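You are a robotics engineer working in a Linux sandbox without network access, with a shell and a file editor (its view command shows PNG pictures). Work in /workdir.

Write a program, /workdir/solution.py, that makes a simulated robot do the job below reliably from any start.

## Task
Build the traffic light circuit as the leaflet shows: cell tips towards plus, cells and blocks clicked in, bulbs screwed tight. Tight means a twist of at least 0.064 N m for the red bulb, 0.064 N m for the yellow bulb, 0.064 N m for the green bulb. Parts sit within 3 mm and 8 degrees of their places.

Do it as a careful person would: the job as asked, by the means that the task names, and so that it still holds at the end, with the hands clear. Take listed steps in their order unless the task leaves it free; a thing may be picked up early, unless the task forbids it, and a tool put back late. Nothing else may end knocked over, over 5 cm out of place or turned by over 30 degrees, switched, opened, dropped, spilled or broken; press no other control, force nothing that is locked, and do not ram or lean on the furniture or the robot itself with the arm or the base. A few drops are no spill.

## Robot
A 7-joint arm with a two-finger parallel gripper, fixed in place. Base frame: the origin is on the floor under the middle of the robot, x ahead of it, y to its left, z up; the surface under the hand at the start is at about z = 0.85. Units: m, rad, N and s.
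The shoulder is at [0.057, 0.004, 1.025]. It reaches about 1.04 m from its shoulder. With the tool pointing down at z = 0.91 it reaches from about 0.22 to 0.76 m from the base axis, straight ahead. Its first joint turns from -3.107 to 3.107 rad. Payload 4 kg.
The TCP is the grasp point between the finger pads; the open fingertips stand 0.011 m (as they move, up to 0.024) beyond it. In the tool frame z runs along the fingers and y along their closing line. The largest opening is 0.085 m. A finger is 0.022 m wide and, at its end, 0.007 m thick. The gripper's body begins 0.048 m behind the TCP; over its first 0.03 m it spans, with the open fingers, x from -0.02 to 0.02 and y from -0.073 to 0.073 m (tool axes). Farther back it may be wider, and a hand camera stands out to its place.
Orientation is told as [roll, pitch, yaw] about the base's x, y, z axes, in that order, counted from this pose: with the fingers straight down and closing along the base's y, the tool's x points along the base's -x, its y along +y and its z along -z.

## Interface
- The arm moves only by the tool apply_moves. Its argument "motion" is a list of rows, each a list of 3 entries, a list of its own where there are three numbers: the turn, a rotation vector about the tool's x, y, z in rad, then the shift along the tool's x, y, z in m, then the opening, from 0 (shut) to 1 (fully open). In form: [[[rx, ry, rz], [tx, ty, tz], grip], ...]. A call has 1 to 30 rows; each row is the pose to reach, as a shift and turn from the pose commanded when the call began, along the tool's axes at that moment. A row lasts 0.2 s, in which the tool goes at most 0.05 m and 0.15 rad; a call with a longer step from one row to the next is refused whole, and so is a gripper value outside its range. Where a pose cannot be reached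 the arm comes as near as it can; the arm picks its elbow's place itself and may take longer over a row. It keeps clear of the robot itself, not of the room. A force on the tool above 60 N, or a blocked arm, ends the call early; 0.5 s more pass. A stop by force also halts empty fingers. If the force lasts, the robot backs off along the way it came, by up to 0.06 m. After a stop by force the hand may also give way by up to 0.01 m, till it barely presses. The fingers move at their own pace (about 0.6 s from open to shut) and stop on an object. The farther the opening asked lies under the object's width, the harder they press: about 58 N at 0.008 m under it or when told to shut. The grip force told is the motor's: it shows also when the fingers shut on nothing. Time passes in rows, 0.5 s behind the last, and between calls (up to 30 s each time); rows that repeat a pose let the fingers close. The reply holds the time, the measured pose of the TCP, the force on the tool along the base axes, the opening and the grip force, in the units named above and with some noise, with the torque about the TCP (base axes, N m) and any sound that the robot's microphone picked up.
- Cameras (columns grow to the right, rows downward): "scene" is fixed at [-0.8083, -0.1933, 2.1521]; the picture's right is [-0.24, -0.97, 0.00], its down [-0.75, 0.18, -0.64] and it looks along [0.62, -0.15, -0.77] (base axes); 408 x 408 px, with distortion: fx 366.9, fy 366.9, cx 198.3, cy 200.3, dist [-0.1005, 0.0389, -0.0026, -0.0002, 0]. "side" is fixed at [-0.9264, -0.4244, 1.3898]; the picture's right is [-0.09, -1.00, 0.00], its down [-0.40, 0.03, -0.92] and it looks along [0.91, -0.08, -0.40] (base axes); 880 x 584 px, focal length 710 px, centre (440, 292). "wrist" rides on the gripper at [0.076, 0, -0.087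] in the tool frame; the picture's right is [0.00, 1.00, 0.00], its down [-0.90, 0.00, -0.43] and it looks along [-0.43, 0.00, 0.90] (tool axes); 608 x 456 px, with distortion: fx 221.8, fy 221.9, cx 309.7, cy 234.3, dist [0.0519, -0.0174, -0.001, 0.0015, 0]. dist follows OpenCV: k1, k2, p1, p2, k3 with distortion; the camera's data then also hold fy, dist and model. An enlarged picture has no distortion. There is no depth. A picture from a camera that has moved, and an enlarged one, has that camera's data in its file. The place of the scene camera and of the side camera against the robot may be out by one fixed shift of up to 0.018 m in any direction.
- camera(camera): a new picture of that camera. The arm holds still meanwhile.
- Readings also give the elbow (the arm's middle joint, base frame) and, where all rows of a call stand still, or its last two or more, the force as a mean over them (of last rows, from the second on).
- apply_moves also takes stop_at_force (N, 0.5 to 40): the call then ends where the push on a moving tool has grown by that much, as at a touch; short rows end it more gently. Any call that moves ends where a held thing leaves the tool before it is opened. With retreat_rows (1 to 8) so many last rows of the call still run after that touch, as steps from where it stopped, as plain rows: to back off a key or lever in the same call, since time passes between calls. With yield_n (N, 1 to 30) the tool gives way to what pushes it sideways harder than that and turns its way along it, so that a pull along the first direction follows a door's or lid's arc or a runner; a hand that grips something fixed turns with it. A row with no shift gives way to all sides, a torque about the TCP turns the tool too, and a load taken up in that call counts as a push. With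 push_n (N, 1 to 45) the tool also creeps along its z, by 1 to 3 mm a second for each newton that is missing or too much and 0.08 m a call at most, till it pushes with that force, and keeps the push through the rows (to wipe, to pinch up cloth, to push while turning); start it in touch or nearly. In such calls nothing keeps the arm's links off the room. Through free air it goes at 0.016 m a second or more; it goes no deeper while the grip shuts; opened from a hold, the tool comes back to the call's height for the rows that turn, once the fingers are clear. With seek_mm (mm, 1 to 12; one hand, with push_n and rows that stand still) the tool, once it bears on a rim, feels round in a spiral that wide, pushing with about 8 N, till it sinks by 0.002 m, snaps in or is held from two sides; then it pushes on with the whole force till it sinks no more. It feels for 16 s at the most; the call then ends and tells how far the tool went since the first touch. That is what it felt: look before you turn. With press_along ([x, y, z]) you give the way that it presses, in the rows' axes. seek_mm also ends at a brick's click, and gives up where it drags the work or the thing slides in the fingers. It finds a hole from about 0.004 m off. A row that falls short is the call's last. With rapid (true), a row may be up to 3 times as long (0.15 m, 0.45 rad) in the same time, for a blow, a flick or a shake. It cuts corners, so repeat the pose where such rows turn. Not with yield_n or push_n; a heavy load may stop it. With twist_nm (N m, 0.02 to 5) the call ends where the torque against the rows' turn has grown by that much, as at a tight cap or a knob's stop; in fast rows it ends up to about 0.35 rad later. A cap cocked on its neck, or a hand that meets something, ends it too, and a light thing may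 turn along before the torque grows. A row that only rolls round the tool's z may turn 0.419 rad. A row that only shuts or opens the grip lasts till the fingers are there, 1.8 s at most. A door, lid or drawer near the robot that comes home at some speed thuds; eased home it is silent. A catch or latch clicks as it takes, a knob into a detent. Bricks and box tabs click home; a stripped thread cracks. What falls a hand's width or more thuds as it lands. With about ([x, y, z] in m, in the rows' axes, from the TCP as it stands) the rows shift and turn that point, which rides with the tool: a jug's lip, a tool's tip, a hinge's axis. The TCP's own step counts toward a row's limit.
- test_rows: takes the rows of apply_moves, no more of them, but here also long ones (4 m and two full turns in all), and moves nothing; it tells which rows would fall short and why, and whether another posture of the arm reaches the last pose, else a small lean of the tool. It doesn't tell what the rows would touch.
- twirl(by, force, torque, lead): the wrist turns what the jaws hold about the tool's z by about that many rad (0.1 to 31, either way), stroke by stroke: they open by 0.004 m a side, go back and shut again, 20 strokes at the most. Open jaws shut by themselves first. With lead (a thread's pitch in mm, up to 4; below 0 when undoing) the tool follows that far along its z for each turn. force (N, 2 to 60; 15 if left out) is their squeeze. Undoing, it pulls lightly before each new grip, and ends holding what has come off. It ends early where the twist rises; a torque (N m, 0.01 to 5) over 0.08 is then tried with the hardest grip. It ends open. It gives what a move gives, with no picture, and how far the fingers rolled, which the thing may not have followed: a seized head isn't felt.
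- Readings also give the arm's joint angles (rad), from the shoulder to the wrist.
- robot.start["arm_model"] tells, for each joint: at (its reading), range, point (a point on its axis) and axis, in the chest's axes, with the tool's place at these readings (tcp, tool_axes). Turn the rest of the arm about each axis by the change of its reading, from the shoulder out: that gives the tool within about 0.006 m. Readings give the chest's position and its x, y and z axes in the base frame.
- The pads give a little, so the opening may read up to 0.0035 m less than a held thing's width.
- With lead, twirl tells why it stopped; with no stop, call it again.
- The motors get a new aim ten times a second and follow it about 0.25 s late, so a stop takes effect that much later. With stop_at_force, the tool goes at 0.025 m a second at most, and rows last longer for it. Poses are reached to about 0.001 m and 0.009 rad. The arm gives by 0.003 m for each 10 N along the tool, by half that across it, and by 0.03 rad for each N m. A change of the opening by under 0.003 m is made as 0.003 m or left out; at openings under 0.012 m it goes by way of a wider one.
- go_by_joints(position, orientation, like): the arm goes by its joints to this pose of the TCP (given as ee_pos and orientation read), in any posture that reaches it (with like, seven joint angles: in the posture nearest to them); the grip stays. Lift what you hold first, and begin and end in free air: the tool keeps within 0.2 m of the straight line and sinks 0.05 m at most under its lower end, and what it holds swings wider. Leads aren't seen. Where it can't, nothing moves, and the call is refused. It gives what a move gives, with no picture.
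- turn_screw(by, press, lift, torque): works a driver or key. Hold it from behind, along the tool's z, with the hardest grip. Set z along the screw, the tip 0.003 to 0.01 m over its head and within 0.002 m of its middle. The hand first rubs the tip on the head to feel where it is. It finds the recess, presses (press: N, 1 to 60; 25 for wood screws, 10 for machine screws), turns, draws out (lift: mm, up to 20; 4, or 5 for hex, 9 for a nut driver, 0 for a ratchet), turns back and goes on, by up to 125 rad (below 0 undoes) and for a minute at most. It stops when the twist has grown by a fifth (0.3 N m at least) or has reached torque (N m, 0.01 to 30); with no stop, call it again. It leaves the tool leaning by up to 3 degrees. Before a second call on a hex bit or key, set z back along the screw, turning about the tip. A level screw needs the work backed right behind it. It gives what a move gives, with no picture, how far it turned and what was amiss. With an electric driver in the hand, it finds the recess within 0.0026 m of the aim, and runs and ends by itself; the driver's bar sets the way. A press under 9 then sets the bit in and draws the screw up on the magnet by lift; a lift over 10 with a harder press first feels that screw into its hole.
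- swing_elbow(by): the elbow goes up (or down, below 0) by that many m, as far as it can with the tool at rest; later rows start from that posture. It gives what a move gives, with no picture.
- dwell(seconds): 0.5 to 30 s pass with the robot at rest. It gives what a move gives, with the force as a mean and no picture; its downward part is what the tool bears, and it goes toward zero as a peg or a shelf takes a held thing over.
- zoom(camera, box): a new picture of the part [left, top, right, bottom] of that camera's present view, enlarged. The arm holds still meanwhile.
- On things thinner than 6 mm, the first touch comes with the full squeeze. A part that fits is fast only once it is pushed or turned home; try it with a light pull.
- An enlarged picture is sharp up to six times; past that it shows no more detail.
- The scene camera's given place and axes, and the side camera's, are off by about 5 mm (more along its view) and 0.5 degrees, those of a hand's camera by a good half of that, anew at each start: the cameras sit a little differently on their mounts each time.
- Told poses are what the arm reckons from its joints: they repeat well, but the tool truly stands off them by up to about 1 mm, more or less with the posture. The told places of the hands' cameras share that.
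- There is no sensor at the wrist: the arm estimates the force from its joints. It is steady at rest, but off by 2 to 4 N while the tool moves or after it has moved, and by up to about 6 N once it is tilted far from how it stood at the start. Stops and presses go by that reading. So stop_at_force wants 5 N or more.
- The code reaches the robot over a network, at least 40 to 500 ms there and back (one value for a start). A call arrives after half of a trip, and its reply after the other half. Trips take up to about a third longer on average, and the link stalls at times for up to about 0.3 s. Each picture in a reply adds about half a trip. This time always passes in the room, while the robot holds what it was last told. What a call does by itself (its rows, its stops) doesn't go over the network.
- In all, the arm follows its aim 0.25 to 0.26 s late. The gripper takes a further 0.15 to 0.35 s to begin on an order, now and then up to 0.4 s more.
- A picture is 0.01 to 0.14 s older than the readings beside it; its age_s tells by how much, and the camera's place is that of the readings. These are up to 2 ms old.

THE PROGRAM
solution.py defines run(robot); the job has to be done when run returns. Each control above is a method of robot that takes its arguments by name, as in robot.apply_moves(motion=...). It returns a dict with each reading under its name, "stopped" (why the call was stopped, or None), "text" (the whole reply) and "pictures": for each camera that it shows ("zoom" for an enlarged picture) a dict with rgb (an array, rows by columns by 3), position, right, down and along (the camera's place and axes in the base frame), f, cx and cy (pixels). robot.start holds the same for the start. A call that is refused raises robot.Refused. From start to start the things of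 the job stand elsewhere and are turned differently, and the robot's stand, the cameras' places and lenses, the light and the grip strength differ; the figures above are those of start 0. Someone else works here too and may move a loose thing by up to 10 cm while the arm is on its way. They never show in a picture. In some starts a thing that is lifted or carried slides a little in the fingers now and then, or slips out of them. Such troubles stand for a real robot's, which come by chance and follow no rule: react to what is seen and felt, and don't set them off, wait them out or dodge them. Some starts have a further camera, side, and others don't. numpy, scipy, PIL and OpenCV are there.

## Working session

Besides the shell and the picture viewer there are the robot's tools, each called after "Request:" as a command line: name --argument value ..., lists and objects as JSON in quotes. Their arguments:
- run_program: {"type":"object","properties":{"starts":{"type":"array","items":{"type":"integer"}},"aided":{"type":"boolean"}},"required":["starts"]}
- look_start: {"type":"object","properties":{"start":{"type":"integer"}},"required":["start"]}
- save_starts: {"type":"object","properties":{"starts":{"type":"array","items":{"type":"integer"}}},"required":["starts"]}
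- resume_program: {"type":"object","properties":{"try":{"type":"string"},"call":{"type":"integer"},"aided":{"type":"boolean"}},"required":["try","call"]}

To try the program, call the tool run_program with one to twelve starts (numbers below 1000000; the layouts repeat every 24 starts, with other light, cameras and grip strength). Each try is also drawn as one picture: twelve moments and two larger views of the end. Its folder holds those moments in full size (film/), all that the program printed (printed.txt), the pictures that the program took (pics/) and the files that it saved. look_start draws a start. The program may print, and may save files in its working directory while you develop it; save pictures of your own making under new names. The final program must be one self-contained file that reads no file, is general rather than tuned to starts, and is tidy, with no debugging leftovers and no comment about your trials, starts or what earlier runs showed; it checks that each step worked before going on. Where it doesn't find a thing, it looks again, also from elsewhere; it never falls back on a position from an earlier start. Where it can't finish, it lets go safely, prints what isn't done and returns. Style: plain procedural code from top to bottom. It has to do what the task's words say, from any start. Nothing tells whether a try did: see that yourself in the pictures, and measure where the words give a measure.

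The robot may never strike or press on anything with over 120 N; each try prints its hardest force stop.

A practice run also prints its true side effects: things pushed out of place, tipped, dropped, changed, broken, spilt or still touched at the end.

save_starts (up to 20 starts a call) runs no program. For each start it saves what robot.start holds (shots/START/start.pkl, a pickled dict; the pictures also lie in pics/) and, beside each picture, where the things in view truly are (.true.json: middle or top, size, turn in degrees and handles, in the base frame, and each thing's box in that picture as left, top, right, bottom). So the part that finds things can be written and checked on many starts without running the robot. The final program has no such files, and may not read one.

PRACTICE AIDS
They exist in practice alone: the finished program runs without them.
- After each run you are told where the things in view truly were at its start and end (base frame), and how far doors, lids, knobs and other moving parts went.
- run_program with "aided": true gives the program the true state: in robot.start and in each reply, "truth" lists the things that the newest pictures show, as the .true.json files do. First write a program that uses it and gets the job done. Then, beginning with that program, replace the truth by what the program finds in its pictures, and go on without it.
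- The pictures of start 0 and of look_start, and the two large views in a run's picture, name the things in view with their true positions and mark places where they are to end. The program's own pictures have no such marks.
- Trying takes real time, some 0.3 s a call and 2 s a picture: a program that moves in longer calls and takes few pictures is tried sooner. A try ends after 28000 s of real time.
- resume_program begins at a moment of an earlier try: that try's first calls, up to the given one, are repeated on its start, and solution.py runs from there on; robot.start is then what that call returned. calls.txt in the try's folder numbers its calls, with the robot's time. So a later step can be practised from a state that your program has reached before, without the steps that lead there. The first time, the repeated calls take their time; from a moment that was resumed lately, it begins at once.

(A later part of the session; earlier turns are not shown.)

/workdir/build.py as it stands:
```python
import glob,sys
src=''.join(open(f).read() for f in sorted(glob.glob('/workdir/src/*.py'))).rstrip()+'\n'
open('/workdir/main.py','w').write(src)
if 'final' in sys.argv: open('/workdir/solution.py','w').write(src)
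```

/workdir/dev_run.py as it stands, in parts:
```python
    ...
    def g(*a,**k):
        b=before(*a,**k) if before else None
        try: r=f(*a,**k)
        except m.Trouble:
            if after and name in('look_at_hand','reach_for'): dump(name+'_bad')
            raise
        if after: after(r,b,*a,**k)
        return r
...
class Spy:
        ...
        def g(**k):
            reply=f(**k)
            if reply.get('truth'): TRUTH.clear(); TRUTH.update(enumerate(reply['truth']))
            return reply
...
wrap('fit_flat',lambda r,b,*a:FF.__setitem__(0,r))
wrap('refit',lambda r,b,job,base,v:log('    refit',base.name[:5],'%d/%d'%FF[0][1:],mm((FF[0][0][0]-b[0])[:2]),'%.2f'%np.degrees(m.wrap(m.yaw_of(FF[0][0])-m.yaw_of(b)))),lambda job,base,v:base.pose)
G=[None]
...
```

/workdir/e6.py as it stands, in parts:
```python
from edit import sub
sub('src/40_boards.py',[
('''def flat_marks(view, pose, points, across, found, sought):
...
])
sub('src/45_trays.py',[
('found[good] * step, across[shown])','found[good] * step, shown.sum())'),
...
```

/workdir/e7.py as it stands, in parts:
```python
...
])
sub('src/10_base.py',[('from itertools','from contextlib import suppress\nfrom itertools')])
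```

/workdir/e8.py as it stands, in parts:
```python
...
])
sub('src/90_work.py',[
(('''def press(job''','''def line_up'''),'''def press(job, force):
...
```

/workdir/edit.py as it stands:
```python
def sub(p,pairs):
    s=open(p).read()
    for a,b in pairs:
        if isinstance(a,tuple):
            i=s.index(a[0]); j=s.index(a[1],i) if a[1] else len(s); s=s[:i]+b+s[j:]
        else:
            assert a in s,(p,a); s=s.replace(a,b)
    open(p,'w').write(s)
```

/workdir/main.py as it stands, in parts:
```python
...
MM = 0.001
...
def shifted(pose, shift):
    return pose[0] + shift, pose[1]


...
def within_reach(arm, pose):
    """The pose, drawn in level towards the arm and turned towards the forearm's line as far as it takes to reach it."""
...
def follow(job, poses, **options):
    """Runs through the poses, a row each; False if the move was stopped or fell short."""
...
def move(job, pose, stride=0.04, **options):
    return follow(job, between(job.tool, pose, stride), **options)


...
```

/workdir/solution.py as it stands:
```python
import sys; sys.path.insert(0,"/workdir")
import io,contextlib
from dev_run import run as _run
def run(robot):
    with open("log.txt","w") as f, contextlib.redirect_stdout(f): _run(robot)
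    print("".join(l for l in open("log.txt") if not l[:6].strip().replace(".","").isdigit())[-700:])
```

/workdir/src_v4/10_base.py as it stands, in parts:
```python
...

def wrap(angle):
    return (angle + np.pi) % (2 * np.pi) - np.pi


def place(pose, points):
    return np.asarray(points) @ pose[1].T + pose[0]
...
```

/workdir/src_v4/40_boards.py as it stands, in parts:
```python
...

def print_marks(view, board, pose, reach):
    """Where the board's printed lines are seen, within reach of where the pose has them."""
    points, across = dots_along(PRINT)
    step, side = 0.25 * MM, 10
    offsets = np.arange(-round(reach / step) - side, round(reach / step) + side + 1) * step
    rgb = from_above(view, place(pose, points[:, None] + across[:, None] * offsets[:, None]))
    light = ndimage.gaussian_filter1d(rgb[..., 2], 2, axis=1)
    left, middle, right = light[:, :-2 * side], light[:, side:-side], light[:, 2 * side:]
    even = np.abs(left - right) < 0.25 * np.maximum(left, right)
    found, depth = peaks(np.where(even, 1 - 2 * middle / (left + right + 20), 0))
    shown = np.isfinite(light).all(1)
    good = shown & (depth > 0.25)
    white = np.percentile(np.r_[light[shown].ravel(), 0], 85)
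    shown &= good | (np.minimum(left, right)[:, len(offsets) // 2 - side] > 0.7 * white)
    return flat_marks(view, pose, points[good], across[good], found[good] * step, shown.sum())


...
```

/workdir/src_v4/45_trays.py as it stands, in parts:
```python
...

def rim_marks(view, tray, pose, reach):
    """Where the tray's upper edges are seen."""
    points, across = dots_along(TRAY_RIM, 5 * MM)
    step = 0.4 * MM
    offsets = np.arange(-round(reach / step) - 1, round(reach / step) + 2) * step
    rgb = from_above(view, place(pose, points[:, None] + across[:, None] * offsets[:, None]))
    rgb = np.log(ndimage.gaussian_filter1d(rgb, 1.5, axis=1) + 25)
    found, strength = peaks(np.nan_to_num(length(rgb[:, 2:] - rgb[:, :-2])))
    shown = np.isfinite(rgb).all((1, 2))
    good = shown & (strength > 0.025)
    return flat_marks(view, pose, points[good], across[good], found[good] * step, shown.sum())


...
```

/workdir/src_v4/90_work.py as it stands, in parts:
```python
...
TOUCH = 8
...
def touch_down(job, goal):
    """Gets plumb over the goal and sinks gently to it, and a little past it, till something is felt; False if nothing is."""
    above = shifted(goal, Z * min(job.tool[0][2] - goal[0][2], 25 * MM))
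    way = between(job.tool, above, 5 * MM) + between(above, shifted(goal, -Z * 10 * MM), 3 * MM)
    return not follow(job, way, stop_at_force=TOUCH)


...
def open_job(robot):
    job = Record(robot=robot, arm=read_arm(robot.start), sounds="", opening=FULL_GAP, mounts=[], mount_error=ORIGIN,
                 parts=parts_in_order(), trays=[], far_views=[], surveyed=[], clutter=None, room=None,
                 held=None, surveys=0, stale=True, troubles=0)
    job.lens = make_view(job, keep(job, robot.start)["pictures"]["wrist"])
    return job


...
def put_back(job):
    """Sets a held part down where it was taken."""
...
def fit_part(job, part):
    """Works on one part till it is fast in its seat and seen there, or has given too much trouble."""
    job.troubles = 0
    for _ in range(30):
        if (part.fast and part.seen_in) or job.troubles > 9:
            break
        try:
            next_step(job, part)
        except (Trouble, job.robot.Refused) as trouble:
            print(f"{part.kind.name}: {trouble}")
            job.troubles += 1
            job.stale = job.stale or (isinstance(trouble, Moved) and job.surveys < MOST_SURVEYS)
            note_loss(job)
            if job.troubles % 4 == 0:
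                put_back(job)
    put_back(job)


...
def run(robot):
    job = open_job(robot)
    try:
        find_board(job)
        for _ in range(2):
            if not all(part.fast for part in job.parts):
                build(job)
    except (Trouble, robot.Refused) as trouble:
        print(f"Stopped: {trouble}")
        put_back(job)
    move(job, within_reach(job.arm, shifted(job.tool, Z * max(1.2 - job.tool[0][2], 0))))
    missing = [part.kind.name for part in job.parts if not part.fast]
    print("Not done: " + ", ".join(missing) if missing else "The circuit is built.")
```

```bash
cd /workdir; cat src/50_parts.py src/60_room.py
```

```text
# ---------------------------------------------------------------- shapes of the parts

def lathe(*profile, sides=24):
    """Corners of a round piece along z, from (radius, height) pairs in mm."""
    angles = np.arange(sides) * 2 * np.pi / sides
    return np.array([(r * np.cos(a), r * np.sin(a), z) for r, z in profile for a in angles]) * MM


def rounded_box(half, radius):
    corner = np.array(half) - radius + radius * np.vstack([np.eye(3), unit(1 - np.eye(3)), unit(np.ones(3))])
    return (grid(*[[-1, 1]] * 3)[:, None] * corner).reshape(-1, 3) * MM


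def make_kind(family, colour, pieces, heart=0.0):
    """A part as convex pieces stacked along z; the first piece is its body, with its middle at heart."""
    return Record(family=family, colour=colour, heart=Z * heart * MM, name=f"{colour} {family}",
                  pieces=[Record(colour=name, points=points) for name, points in pieces],
                  spans=np.array([(points[:, 2].min(), points[:, 2].max()) for _, points in pieces]))


def block_kind(family, colour, body, *tops):
    pin = lathe((0.8, -22), (1.9, -20), (1.9, -10), sides=8)
    pins = [("brass", pin + Y * side * 9.5 * MM) for side in (-1, 1)]
    return make_kind(family, colour, [(body, rounded_box((11.9, 19.9, 9.9), 1.4)), *tops, *pins])


LIGHTS = ("red", "yellow", "green")
GLASS = lathe((8.9, -16), (12.9, -5), (13.3, 1), (13.1, 6), (11.4, 10), (8.3, 13.5), (4.3, 15.8))
CELL = make_kind("cell", "round", [("teal", lathe((12.2, -25), (13, -24.2), (13, 8.4))),
                                   ("white", lathe((13, 8.4), (13, 22.8), (12.2, 23.6))),
                                   ("metal", lathe((3.5, 23.6), (3.5, 25), sides=8))], heart=-8)
FUSE = block_kind("fuse block", "blue", "blue", ("metal", lathe((3, -10), (3, 10), sides=8)[:, [0, 2, 1]] + Z * 13 * MM))
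HOLDERS = [block_kind("holder", c, c, ("metal", lathe((9.6, 10), (9.6, 23.8))), ("metal", lathe((9.7, 23.9))),
                      ("bore", lathe((7.15, 23.95)))) for c in LIGHTS]
BULBS = [make_kind("bulb", c, [(c, GLASS), ("brass", lathe((3, -29), (6.3, -26), (6.3, -16), sides=12))]) for c in LIGHTS]
BUTTONS = [block_kind("button block", c, "black", ("metal", lathe((9.3, 10), (9.3, 12.9))), ("metal", lathe((9.3, 12.95))),
                      (c, lathe((7.4, 13), (7.4, 17.5), (5.9, 19)))) for c in LIGHTS]
KINDS = [CELL, FUSE, *HOLDERS, *BULBS, *BUTTONS]


def is_bulb(kind):
    return kind.family == "bulb"


def is_round(kind):
    return kind is CELL or is_bulb(kind)


# ---------------------------------------------------------------- finding a part's pose

def ground(job, points):
    """Height of the table, tray or board under each point."""
    heights = np.full(points.shape[:-1], TABLE)
    for base in (*job.trays, job.board):
        heights[covers(base.pose, base.half, points)] = base.pose[0][2]
    return heights


def drawn(job, view, kind, positions, rotations, scale):
    """For each pose, a picture of which piece shows where (1 is the body, 0 the rest)."""
    corners = []
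    for piece in kind.pieces:
        points = piece.points @ rotations.transpose(0, 2, 1) + positions[:, None]
        if piece.colour == "brass":
            points[..., 2] = np.maximum(points[..., 2], ground(job, points.mean(1))[:, None])
        corners.append(np.clip(((project(view, points)[0] + 0.5) * scale - 0.5) * 16, -3e4, 3e4).astype(np.int32))
    eye = ((view.pose[0] - positions) * rotations[:, :, 2]).sum(-1)[:, None]
    orders = np.argsort(-np.maximum(kind.spans[:, 0] - eye, eye - kind.spans[:, 1]), axis=1).tolist()
    labels = np.zeros((len(positions), *np.round(np.array(view.rgb.shape[:2]) * scale).astype(int)), np.uint8)
    for k, order in enumerate(orders):
        for index in order:
            cv2.fillConvexPoly(labels[k], cv2.convexHull(corners[index][k]), index + 1, cv2.LINE_4, 4)
    return labels


def hull_of(pixels):
    return cv2.convexHull(np.clip(np.rint(pixels), -9000, 9000).astype(np.int32))


def colour_map(job, view, name):
    if not hasattr(view, "colours"):
        on_board = np.zeros(view.rgb.shape[:2], np.float32)
        pixels, depths = project(view, plane_points(job.board.pose, BOARD_HALF, 0.01).reshape(-1, 3))
        if depths.min() > 0.03:
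            cv2.fillConvexPoly(on_board, hull_of(pixels), 1)
        view.colours = {key: np.uint8(255 * has + 0.5) for key, has in colours_of(view.rgb, job.balance, on_board).items()}
    return view.colours["yellow" if name == "brass" else name] * np.float32(1 / 255)


def pixels_per_metre(view, point):
    return view.focal[0] / project(view, point)[1]


def likeness(job, views, kind, point):
    """A function that tells, for many poses near the point, how well each explains the pictures."""
    tables = []
    for view in views:
        scale = min(1.0, 1 / (1.2 * MM * pixels_per_metre(view, point)))
        body = colour_map(job, view, kind.pieces[0].colour)
        gains = [0 * body]
        for piece in kind.pieces:
            has = colour_map(job, view, piece.colour)
            if piece.colour in ("metal", "bore"):
                shine = (has - np.median(has[::4, ::4])) * (piece.colour == "metal")
                gains.append(np.maximum(shine, 0.6 * body) - 0.5 * colour_map(job, view, "wood"))
            else:
                lacks = (1 - has) * (1 - colour_map(job, view, "dim") * (piece.colour != "yellow"))
                gains.append((has - lacks) * (1 if has is body or piece.colour == "white" else 2))
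        gains.append(-body)
        size = tuple(np.round(np.array(view.rgb.shape[1::-1]) * scale).astype(int))
        tables.append((view, scale, np.stack([cv2.resize(g, size, interpolation=cv2.INTER_AREA).ravel() for g in gains])))

    def scores(positions, rotations):
        total = 0
        for view, scale, gains in tables:
            labels = drawn(job, view, kind, positions, rotations, scale)
            rows = labels.reshape(-1, labels.shape[2])
            rows[(cv2.dilate(rows, np.ones((5, 5), np.uint8)) > 0) & (rows == 0)] = len(gains) - 1
            total = total + np.take_along_axis(gains, labels.reshape(len(labels), -1), 0).sum(1)
        return total / len(tables)

    return scores


def heart_of(job, views, colour, point, lift):
    """The middle of the part-sized patch of this colour that all pictures show near the point, lying on the ground."""
    steps = np.arange(-24, 25, 2) * MM
    points = grid(point[0] + steps, point[1] + steps, lift + np.arange(4, 26, 3) * MM)
    points[:, 2] += ground(job, points)
    total, inside = 0, 1
    for view in views:
        small = cv2.resize(colour_map(job, view, colour), None, fx=0.25, fy=0.25, interpolation=cv2.INTER_AREA)
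        size = MM * pixels_per_metre(view, point) / 4
        pixels = project(view, points.reshape(len(steps), -1, 3))[0] / 4 - 0.375
        patch = cv2.GaussianBlur(small, (0, 0), 8 * size) - cv2.GaussianBlur(small, (0, 0), 24 * size)
        total = total + sample(patch, pixels).ravel()
        inside = inside * sample(small, pixels).ravel()
    weights = (inside + 1e-6) * (length(points - points[total.argmax()]) < 30 * MM)
    return weights @ points / weights.sum()


def edge_marks(job, view, kind, pose, reach):
    """Where the pieces' outlines are seen, and how many places on them were looked at."""
    labels = drawn(job, view, kind, pose[0][None], pose[1][None], 1.0)[0]
    size = MM * pixels_per_metre(view, pose[0])
    side, stride = 4, max(0.2 * size, 0.5)
    count = max(int(reach / MM * size / stride), 3) + side
    offsets = np.arange(-count, count + 1) * stride
    marks, looked = [], 0
    for index, piece in enumerate(kind.pieces):
        corners = project(view, place(pose, piece.points))[0].astype(np.float32)
        ring = cv2.convexHull(corners, returnPoints=False)[:, 0]
        ring = np.r_[ring, ring[0]]
        sides = np.diff(corners[ring], axis=0)
        runs = np.r_[0, np.cumsum(length(sides))]
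        at = np.arange(0.5 * size, runs[-1], 1.2 * size)
        points = np.stack([np.interp(at, runs, piece.points[ring, k]) for k in range(3)], 1)
        normals = unit(sides[np.searchsorted(runs, at) - 1])[:, ::-1] * [1, -1]
        pixels, _ = project(view, place(pose, points))
        inner = np.clip(np.rint(pixels - 2 * normals).astype(int), 0, np.array(labels.shape[::-1]) - 1)
        shown = (labels[inner[:, 1], inner[:, 0]] == index + 1) & (inner > 0).all(1) & (inner + 1 < labels.shape[::-1]).all(1)
        shown &= place(pose, points)[:, 2] > ground(job, place(pose, points)) - 2 * MM
        if not shown.any():
            continue
        points, normals, pixels = points[shown], normals[shown], pixels[shown]
        lines = pixels[:, None] + normals[:, None] * offsets[:, None]
        has = sample(colour_map(job, view, piece.colour), lines)
        if piece.colour in ("red", "green", "teal", "blue", "black"):
            has = np.maximum(has, 0.5 * sample(colour_map(job, view, "dim"), lines))
        has = ndimage.uniform_filter1d(has, 3, axis=1)
        rgb = np.log(ndimage.gaussian_filter1d(sample(view.rgb, lines).astype(np.float32), 1, axis=1) + 25)
        jump = length(rgb[:, side + 1:1 - side] - rgb[:, side - 1:-1 - side])
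        found, strength = peaks(jump * np.clip(has[:, :-2 * side] - 0.8 * has[:, 2 * side:] + 0.05, 0, 0.6))
        good, main = strength > 0.03, piece.colour not in ("metal", "brass")
        looked += len(good) * main
        marks.append(Record(view=view, points=points[good], normals=normals[good], main=main, strengths=strength[good],
                            pixels=(pixels + normals * found[:, None] * stride)[good]))
    return marks, looked


def fit_edges(job, views, kind, pose, spread=(0.01,) * 3 + (0.3,) * 3, axes=ORIGIN[1]):
    """Draws the pose onto the outlines seen; also tells the share of them that it then matches."""
    for reach in (3 * MM, 2 * MM, 1.2 * MM, 0.8 * MM):
        found = [edge_marks(job, view, kind, pose, reach) for view in views]
        marks = [mark for some, _ in found for mark in some]
        if not any(mark.main for mark in marks):
            return pose, 0.0
        pose = nudged(pose, solve(lambda change: misses(nudged(pose, change, axes), marks), spread, reach / 4), axes)
    slack = max(0.5 * MM, 0.7 / pixels_per_metre(views[0], pose[0]))
    close = np.abs(misses(pose, [mark for mark in marks if mark.main])) < slack
    return pose, close.sum() / sum(looked for _, looked in found)


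def laid_flat(rotation):
    """The rotation with its most upright axis made plumb."""
    axis = rotation[:, np.abs(rotation[2]).argmax()]
    return turn_onto(axis, Z * np.sign(axis[2])) @ rotation


def search_pose(job, views, kind, heart, guesses):
    """The pose near heart, or near one of the guesses, that explains the pictures best."""
    scores, random = likeness(job, views, kind, heart), np.random.default_rng(1)
    rotations = Rotation.random(300 if is_round(kind) else 1200, random_state=1).as_matrix()
    hearts = np.tile(heart, (len(rotations), 1))
    for keep, shift, angle in ((30, 2.5 * MM, 0.15), (16, 2 * MM, 0.12), (8, MM, 0.08), (4, 0.6 * MM, 0.04)):
        best = np.argsort(-scores(hearts - rotations @ kind.heart, rotations))[:keep]
        noise = random.normal(size=(240, 6)) * (np.arange(240) >= keep)[:, None]
        hearts = np.resize(hearts[best], (240, 3)) + noise[:, :3] * shift
        rotations = turn(noise[:, 3:] * angle) @ np.resize(rotations[best], (240, 3, 3))
    best = scores(hearts - rotations @ kind.heart, rotations).argmax()
    rolls = [rotations[best] @ turn(Y * quarter * np.pi / 2) for quarter in range(0, 4, 2 if is_round(kind) else 1)]
    starts = [(hearts[best] - rotation @ kind.heart, rotation) for rotation in rolls + [laid_flat(roll) for roll in rolls]]
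    poses, shares = zip(*[fit_edges(job, views, kind, pose) for pose in starts + guesses])
    values = scores(*stack(poses)) * (0.5 + np.array(shares))
    values[is_round(kind) & (stack(poses)[1][:, 2, 2] < -0.7)] *= 0.5
    best = values.argmax()
    return Record(kind=kind, pose=poses[best], share=shares[best], value=values[best])


def cropped(job, view, point, radius):
    """The part of a picture round a point, or None if the picture does not show it."""
    pixel, seen = in_sight(view, point)
    if not (seen and in_sight(view, point + 0.5 * radius * unit(grid(*[[-1.0, 1.0]] * 3)))[1].all()):
        return None
    low = np.maximum(pixel - radius * pixels_per_metre(view, point), 0).astype(int)
    high = (pixel + radius * pixels_per_metre(view, point)).astype(int)
    box = slice(low[1], high[1]), slice(low[0], high[0])
    colour_map(job, view, "wood")
    return Record(**{**vars(view), "rgb": view.rgb[box], "centre": view.centre - low,
                     "colours": {name: values[box] for name, values in view.colours.items()}})


def patches(job, views, colour):
    """Points where the pictures show a part-sized patch of this colour, the likeliest first."""
    step = 3 * MM
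    points = plane_points((job.board.pose[0] + Z * 2 * MM, np.eye(3)), (0.7, 0.7), step)
    layers = [from_above(view, points, colour_map(job, view, colour)) for view in views]
    has = np.nan_to_num(middle_of(layers))
    if colour == "black":
        has[covers(chain(job.board.pose, level_pose(0, CELL_ROW * MM, 0, 0)), (0.068, 0.024), points)] = 0
    score = cv2.GaussianBlur(has, (0, 0), 7 * MM / step) - 1.3 * cv2.GaussianBlur(has, (0, 0), 24 * MM / step)
    found = (score == cv2.dilate(score, np.ones((11, 11)))) & (score > 0.1)
    found &= (np.abs(polar(job.arm, points)[1] - 0.57) < 0.33) & (np.isfinite(layers).sum(0) > 1)
    return points[found][np.argsort(-score[found])]


def widest_spread(views, point, count):
    """Of the views, those that see the point sharpest and from the most different sides."""
    chosen = []
    while len(chosen) < min(count, len(views)):
        def worth(view):
            gaps = [length(unit(view.pose[0] - point) - unit(other.pose[0] - point)) for other in chosen]
            return min(gaps + [0.5]) * pixels_per_metre(view, point) ** 2
        chosen.append(max(views, key=worth))
    return chosen


def identify(job, views, kinds, point, lift=0.0, guesses=()):
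    """The part of these kinds, all of one body colour, that best explains the patch at the point."""
    views = widest_spread([crop for crop in (cropped(job, view, point, 0.05) for view in views) if crop], point, 3)
    if len(views) < 2:
        return Record(share=0.0, value=0.0)
    heart = heart_of(job, views, kinds[0].pieces[0].colour, point, lift)
    return max((search_pose(job, views, kind, heart, list(guesses)) for kind in kinds), key=lambda match: match.value)


# ---------------------------------------------------------------- what stands in the way

CELL_SIZE, MAP_HALF = 2.5 * MM, 1.15
LEVELS = TABLE + np.r_[0, np.arange(10, 60, 5), np.arange(60, 160, 10), np.arange(160, 361, 25)] * MM


def map_cells(points):
    """Column and row of the map under each point, with fractions."""
    return (points[..., :2] + MAP_HALF) / CELL_SIZE


def shapes_of(kind, pose):
    return [place(pose, piece.points) for piece in kind.pieces]


def known_shapes(job, without=None):
    """The board, the trays and the parts that lie about, as convex shapes."""
    shapes = [box_corners(base.pose, *box) for base in (job.board, *job.trays) for box in base.boxes]
    for part in job.parts:
        if part.pose is not None and part is not without:
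            shapes += shapes_of(part.kind, part.pose)
    return shapes


def ground_shown(job, view):
    """For each pixel, the top of the table, tray, board or part that it shows; inf where it shows something else."""
    tops = np.zeros(view.rgb.shape[:2], np.float32)
    for shape in sorted(job.surveyed, key=lambda shape: shape[:, 2].max()):
        pixels, depths = project(view, shape)
        if depths.min() > 0.03 and np.abs(pixels).max() < 1500:
            cv2.fillConvexPoly(tops, hull_of(pixels), shape[:, 2].max())
    spill = 2 * int(3.5 * MM * pixels_per_metre(view, view.pose[0] + 0.45 * view.pose[1][:, 2])) + 3
    near, table = cv2.dilate(tops, np.ones((spill, spill))), colour_map(job, view, "table") > 0.5
    bare = cv2.morphologyEx((table | (near > 0)).astype(np.uint8), cv2.MORPH_OPEN, np.ones((3, 3)))
    return np.where(bare, np.where(table & (tops == 0), TABLE, near), np.inf)


def behind_front_edge(job, cells, bare):
    """Which cells lie behind the table's front edge: the longest side of its top that faces the robot."""
    _, labels = cv2.connectedComponents(cv2.morphologyEx(bare.astype(np.uint8), cv2.MORPH_OPEN, np.ones((9, 9))))
    top = labels == np.bincount(labels[labels > 0]).argmax()
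    corners = cv2.convexHull(cells[top.ravel()].astype(np.float32))[:, 0]
    sides = np.roll(corners, -1, 0) - corners
    inward = unit(sides)[:, ::-1] * [-1, 1]
    front = (length(sides) * (((corners - job.arm.foot[:2]) * inward).sum(1) > 0)).argmax()
    return (cells - corners[front]) @ inward[front] > 12 * MM


def map_clutter(job, views):
    """Heights that things unknown may have: the lowest level above the table at which pictures see past them."""
    count = int(2 * MAP_HALF / CELL_SIZE)
    cells = grid(np.arange(count), np.arange(count))[:, ::-1] * CELL_SIZE - MAP_HALF
    grounds = [ground_shown(job, view) for view in views]
    left = length(cells - job.board.pose[0][:2]) < 0.8
    heights = np.where(left, TABLE, LEVELS[-1]).astype(np.float32)
    for level, above in zip(LEVELS, LEVELS[1:]):
        points = np.c_[cells[left], np.full(left.sum(), level)]
        clear, blocked, known = np.zeros((3, len(cells)))
        for view, tops in zip(views, grounds):
            pixels, seen = in_sight(view, points)
            columns, rows = np.rint(pixels[seen]).astype(int).T
            shown, which = tops[rows, columns], np.flatnonzero(left)[seen]
            clear[which] += shown < level + MM
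            blocked[which] += np.isinf(shown)
            known[which] += np.isfinite(shown)
        free = (clear >= np.clip(blocked, 1, 2)) | (known > 3 * blocked)
        if level == TABLE:
            left &= behind_front_edge(job, cells, ((blocked == 0) & (known > 1)).reshape(count, count))
        else:
            left &= ~free
        heights[left & ~free] = above
    heights = cv2.morphologyEx(heights.reshape(count, count), cv2.MORPH_OPEN, np.ones((3, 3)))
    return cv2.morphologyEx(cut_to_tops(views, heights), cv2.MORPH_CLOSE, np.ones((7, 7)))


def cut_to_tops(views, heights):
    """Lowers each low thing to the highest level at which the pictures agree on many of its edges."""
    tones = [np.log(cv2.GaussianBlur(view.rgb[..., 0], (0, 0), 1.0).astype(np.float32) + 25) for view in views]
    labels, _ = ndimage.label(heights > LEVELS[1] - MM)
    for label, box in enumerate(ndimage.find_objects(labels), 1):
        box = tuple(slice(max(side.start - 3, 0), side.stop + 3) for side in box)
        mine, patch = labels[box] == label, heights[box]
        if max(mine.shape) * CELL_SIZE > 0.4:
            continue
        rows, columns = np.mgrid[box][:, :len(mine), :mine.shape[1]] * CELL_SIZE - MAP_HALF
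        levels, counts = LEVELS[LEVELS < min(patch[mine].max(), TABLE + 0.15)], []
        for level in levels:
            points = np.stack([columns, rows, np.full(rows.shape, level)], -1)
            layers = np.array([from_above(view, points, tone) for view, tone in zip(views, tones)])
            slopes = np.stack(np.gradient(layers, axis=(1, 2)), -1)
            looks = np.isfinite(slopes).all(-1).sum(0)
            slopes = np.nan_to_num(slopes / (length(slopes)[..., None] + 0.03))
            agreed = cv2.blur(length(slopes.sum(0)) / np.maximum(looks, 3), (3, 3)) > 0.5
            counts.append((agreed & mine & (patch > level)).sum())
        top = max([TABLE, *levels[np.array(counts) >= max(12, 0.3 * max(counts))]])
        if top < TABLE + 0.065:
            patch[mine] = np.minimum(patch[mine], top + 6 * MM)
    return heights
```

```bash
cd /workdir; cat > e9.py <<'EOF'
from edit import sub
sub('src/90_work.py',[
('''    return not follow(job, way, stop_at_force=TOUCH)
''','''    return not follow(job, way, stop_at_force=TOUCH) or job.tool[0][2] > goal[0][2] - 7 * MM
'''),
('''        except (Trouble, job.robot.Refused) as trouble:
''','''        except job.setbacks as trouble:
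'''),
('''held=None, surveys=0, stale=True, troubles=0)
''','''held=None, surveys=0, stale=True, troubles=0, setbacks=(Trouble, robot.Refused, ValueError, cv2.error))
'''),
('''    except (Trouble, robot.Refused) as trouble:
        print(f"Stopped: {trouble}")
        put_back(job)
    move(job, within_reach(job.arm, shifted(job.tool, Z * max(1.2 - job.tool[0][2], 0))))
''','''    except job.setbacks as trouble:
        print(f"Stopped: {trouble}")
    with suppress(*job.setbacks):
        put_back(job)
        move(job, within_reach(job.arm, shifted(job.tool, Z * max(1.2 - job.tool[0][2], 0))))
'''),
])
EOF
python3 e9.py && python3 - <<'EOF'
import re,glob
for f in sorted(glob.glob('/workdir/src/*.py')):
    s=open(f).read().rstrip('\n')+'\n\n\n'
    open(f,'w').write(s)
EOF
python3 build.py final && python3 - <<'EOF'
import ast,collections,re
s=open('/workdir/solution.py').read(); t=ast.parse(s)
loads=collections.Counter(n.id for n in ast.walk(t) if isinstance(n,ast.Name) and isinstance(n.ctx,ast.Load))
top=[]
for n in t.body:
    if isinstance(n,(ast.FunctionDef,ast.ClassDef)): top.append(n.name)
    elif isinstance(n,ast.Assign):
        top+=[x.id for tg in n.targets for x in ast.walk(tg) if isinstance(x,ast.Name)]
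    elif isinstance(n,(ast.Import,ast.ImportFrom)): top+=[a.asname or a.name for a in n.names]
print('unused top',[x for x in top if not loads[x]])
print('dups',[x for x,c in collections.Counter(top).items() if c>1])
import builtins
for f in ast.walk(t):
    if isinstance(f,ast.FunctionDef):
        L={n.id for n in ast.walk(f) if isinstance(n,ast.Name) and isinstance(n.ctx,ast.Load)}
        S={n.id for n in ast.walk(f) if isinstance(n,ast.Name) and isinstance(n.ctx,ast.Store)}|{a.arg for g in ast.walk(f) if isinstance(g,ast.arguments) for a in g.args+([g.vararg] if g.vararg else [])+([g.kwarg] if g.kwarg else [])}
        un=S-L-{'_'}
        if un: print(f.name,'unused',un)
attrs_set=collections.Counter(k.arg for n in ast.walk(t) if isinstance(n,ast.Call) and getattr(n.func,'id','')=='Record' for k in n.keywords if k.arg)
attrs_load={n.attr for n in ast.walk(t) if isinstance(n,ast.Attribute) and isinstance(n.ctx,ast.Load)}
print('unread fields',[a for a in attrs_set if a not in attrs_load])
print(len(s.splitlines()),max(map(len,s.splitlines())),sum(len(l)>120 for l in s.splitlines()), re.findall(r'\n{4,}',s).__len__())
print([l for l in s.splitlines() if re.search(r'open\(|truth|pickle|import os',l)])
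EOF
```

```text
unused top ['wrap']
dups []
print_marks unused {'board'}
rim_marks unused {'tray'}
unread fields []
1868 135 33 1
[]
```

```bash
cd /workdir; cat > e10.py <<'EOF'
from edit import sub
import re,glob
sub('src/10_base.py',[('''def wrap(angle):
    return (angle + np.pi) % (2 * np.pi) - np.pi


''','')])
sub('src/40_boards.py',[('def print_marks(view, board, pose, reach):','def print_marks(view, _board, pose, reach):')])
sub('src/45_trays.py',[('def rim_marks(view, tray, pose, reach):','def rim_marks(view, _tray, pose, reach):')])
for f in glob.glob('src/*.py'):
    s=open(f).read(); s=re.sub(r'\n{4,}','\n\n\n',s.lstrip('\n')); open(f,'w').write(s)
EOF
python3 e10.py; grep -n "m\.wrap\|[^_.a-z]wrap(" *.py | grep -v "^dev_run.py.*wrap('" | cut -c1-110; sed -i 's/np.degrees(m.wrap(m.yaw_of(FF\[0\]\[0\])-m.yaw_of(b)))/((np.degrees(m.yaw_of(FF[0][0])-m.yaw_of(b))+180)%360-180)/' dev_run.py; python3 build.py final; python3 -c "import solution; print('ok')"; awk 'length>120{print FILENAME": "FNR": "length}' solution.py | tr '\n' ' '; md5sum solution.py; cp solution.py final_v1.py
```

```text
dev_run.py:10:def wrap(name,after=None,before=None):
e10.py:3:sub('src/10_base.py',[('''def wrap(angle):
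e2.py:100:("wrap('choose_grip',lambda r,b,job,part:log(","wrap('choose_squeeze',lambda r,b,job,part:log('  SQU
e2.py:101:("wrap('choose_spot',lambda r,b,job,part,s:log(","wrap('choose_spot',lambda r,b,job,part,s:r and log
e2.py:102:("wrap('refit',lambda r,b,base,v:","wrap('refit',lambda r,b,job,base,v:"),("lambda base,v:base.pose"
e2.py:103:("wrap('press',lambda r,b,job,s:","wrap('press',lambda r,b,job:"),("lambda job,s:(FM","lambda job:(F
e2.py:106:("FM=[0]\n","""wrap('touch_down',lambda r,b,job,goal:log('  touch left %.1f'%((job.tool[0][2]-goal[0
e3.py:147:edit.sub('dev_run.py',[("wrap('press',lambda r,b,job:","wrap('press',lambda r,b,job,f:"),("lambda jo
e4.py:144:edit.sub('dev_run.py',[(("wrap('choose_squeeze'","wrap('choose_grip'"),""),("r.spot.use)))\nwrap('ch
lib.py:37:def wrap(a): return (a+np.pi)%(2*np.pi)-np.pi
main.py:48:def wrap(angle):
solution.py:48:def wrap(angle):
ok
solution.py: 108: 121 solution.py: 581: 121 solution.py: 595: 130 solution.py: 610: 126 solution.py: 612: 135 solution.py: 651: 121 solution.py: 654: 122 solution.py: 655: 123 solution.py: 705: 123 solution.py: 730: 122 solution.py: 780: 126 solution.py: 831: 123 solution.py: 1012: 125 solution.py: 1034: 126 solution.py: 1035: 122 solution.py: 1114: 128 solution.py: 1193: 131 solution.py: 1206: 122 solution.py: 1211: 124 solution.py: 1233: 125 solution.py: 1235: 128 solution.py: 1279: 129 solution.py: 1280: 132 solution.py: 1312: 121 solution.py: 1313: 122 solution.py: 1365: 123 solution.py: 1442: 124 solution.py: 1506: 123 solution.py: 1546: 121 solution.py: 1650: 125 solution.py: 1657: 124 solution.py: 1744: 121 solution.py: 1847: 133 22842acf6df9fbd40e5b6bcc618af9b4  solution.py
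```

```bash
cd /workdir; awk 'length>120{print FNR": "$0}' solution.py
```

```text
108:     points = place((np.array(start["chest position"]), np.array(start["chest axes"]).T), [*model["point"], model["tcp"]])
581:     wood = np.nan_to_num(middle_of([from_above(view, points, colour_map(job, view, "wood")) for view in views]), nan=0.7)
595:         boxes = [((*-TRAY_HALF, -0.018), (*TRAY_HALF, 0))] + [(nub - 3 * MM, nub + (3 * MM, 3 * MM, 6 * MM)) for nub in plan.nubs]
610:         patch = from_above(view, plane_points((place(pose, middle), pose[1]), (radius + 2.5 * MM + reach,) * 2, step))[..., 0]
612:             _, score, _, cell = cv2.minMaxLoc(cv2.matchTemplate(np.minimum(patch, 0.8 * np.median(patch)), disc, cv2.TM_CCOEFF_NORMED))
651: FUSE = block_kind("fuse block", "blue", "blue", ("metal", lathe((3, -10), (3, 10), sides=8)[:, [0, 2, 1]] + Z * 13 * MM))
654: BULBS = [make_kind("bulb", c, [(c, GLASS), ("brass", lathe((3, -29), (6.3, -26), (6.3, -16), sides=12))]) for c in LIGHTS]
655: BUTTONS = [block_kind("button block", c, "black", ("metal", lathe((9.3, 10), (9.3, 12.9))), ("metal", lathe((9.3, 12.95))),
705:         view.colours = {key: np.uint8(255 * has + 0.5) for key, has in colours_of(view.rgb, job.balance, on_board).items()}
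730:         tables.append((view, scale, np.stack([cv2.resize(g, size, interpolation=cv2.INTER_AREA).ravel() for g in gains])))
780:         shown = (labels[inner[:, 1], inner[:, 0]] == index + 1) & (inner > 0).all(1) & (inner + 1 < labels.shape[::-1]).all(1)
831:     starts = [(hearts[best] - rotation @ kind.heart, rotation) for rotation in rolls + [laid_flat(roll) for roll in rolls]]
1012:         columns, rows = np.clip((spots[:, :2] + MAP_HALF) * (2 / CELL_SIZE) + 1, 0, size - 1).astype(np.int32).swapaxes(0, 1)
1034:     finger = np.vstack([skin((-11, y, tip - 27), (11, y + 7, tip), 5.5), skin((-7, y + 7, tip - 39), (7, y + 13, tip - 7), 8),
1035:                         skin((-18, y + 2, tip - 57), (18, y + 31, tip - 39), 18), skin((-21, 40, -95), (21, 70, -62), 21),
1114:             }.get(kind.family, [(X, 24, 0, any_way, (7, 4, 1), (-6, 0, 6), 0), (Y, 40, 0, any_way, (7, 4, 1), (-6, 0, 6), 0.1)])
1193:     spots += beds_for(job, part, [(LYING, 1.2)] if is_round(part.kind) else [(turn(Y * np.pi / 2), 1.2), (turn(X * np.pi / 2), 2)])
1206:     return sum(1.5 * (length(tools[0] - position) < 20 * MM) * (np.abs((tools[1] * rotation).sum(1)) > 0.96)[:, 1:].sum(1)
1211:     """Plans for taking the part square between the pads: price, tool's pose, width, the spots rated and the one in mind."""
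1233:         prices = hand_prices(job, tools, width + SPARE_GAP) + retry_prices(part, tools) + 150 * (shifts[0, 2] - shifts[:, 2])
1235:         yield Record(price=prices.min(), tool=select(tools, prices.argmin()), width=width, spots=spots, spot=None, square=False)
1279:             pose = lookout(job, angle + side, out, height, np.arctan2(radius * np.cos(side) - out, height - point[2]) + 12 * DEG)
1280:             if posture(job.arm, pose)[1] > 0.1 and margins_kept(job, stack([pose]), hand_points(job.gap), 0.025)[0] == len(MARGINS):
1312:     """Fits the board from where it was and from where the views suggest; tells how many marks the better fit matches."""
1313:     fits = [fit_flat(board, sharp, np.array([8, 6, 4, 3, 2]) * MM) for board in (job.board, spot_board(job, views, yaws))]
1365:             go_to_look(job, lookout(job, np.clip(middle + angle * DEG, *SWEEP), radius, min(1 + radius, 1.33), lean * DEG))
1442:             matches.append(identify(job, views, look_alikes(part.kind), point, lift, [part.pose] * (part.pose is not None)))
1506:     return coloured_share(job, view, part.kind, seat) > 0.65 and (is_bulb(part.kind) or pose[0][2] < seat[0][2] + 1.3 * MM)
1546:         fits.append(fit_edges(job, [view], kind, select(slid, scores(*slid).argmax()), TWISTED if pitch else SLID, axes))
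1650:     """Gets plumb over the goal and sinks gently to it, and a little past it, till something is felt; False if nothing is."""
1657:     """Pushes down step by step till it clicks or the force is reached, then takes most of the load off; True at a click."""
1744:     tool = upright_over(job, part.pose[0] + Z * (fingertip(27 * MM) - 8 * MM), [polar(job.arm, part.pose[0])[0] + np.pi])
1847:     inspect(job, [part for part in job.parts if part.fast and not any(part is holder for holder in proved)], job.board.pose[0], 0.12)
```

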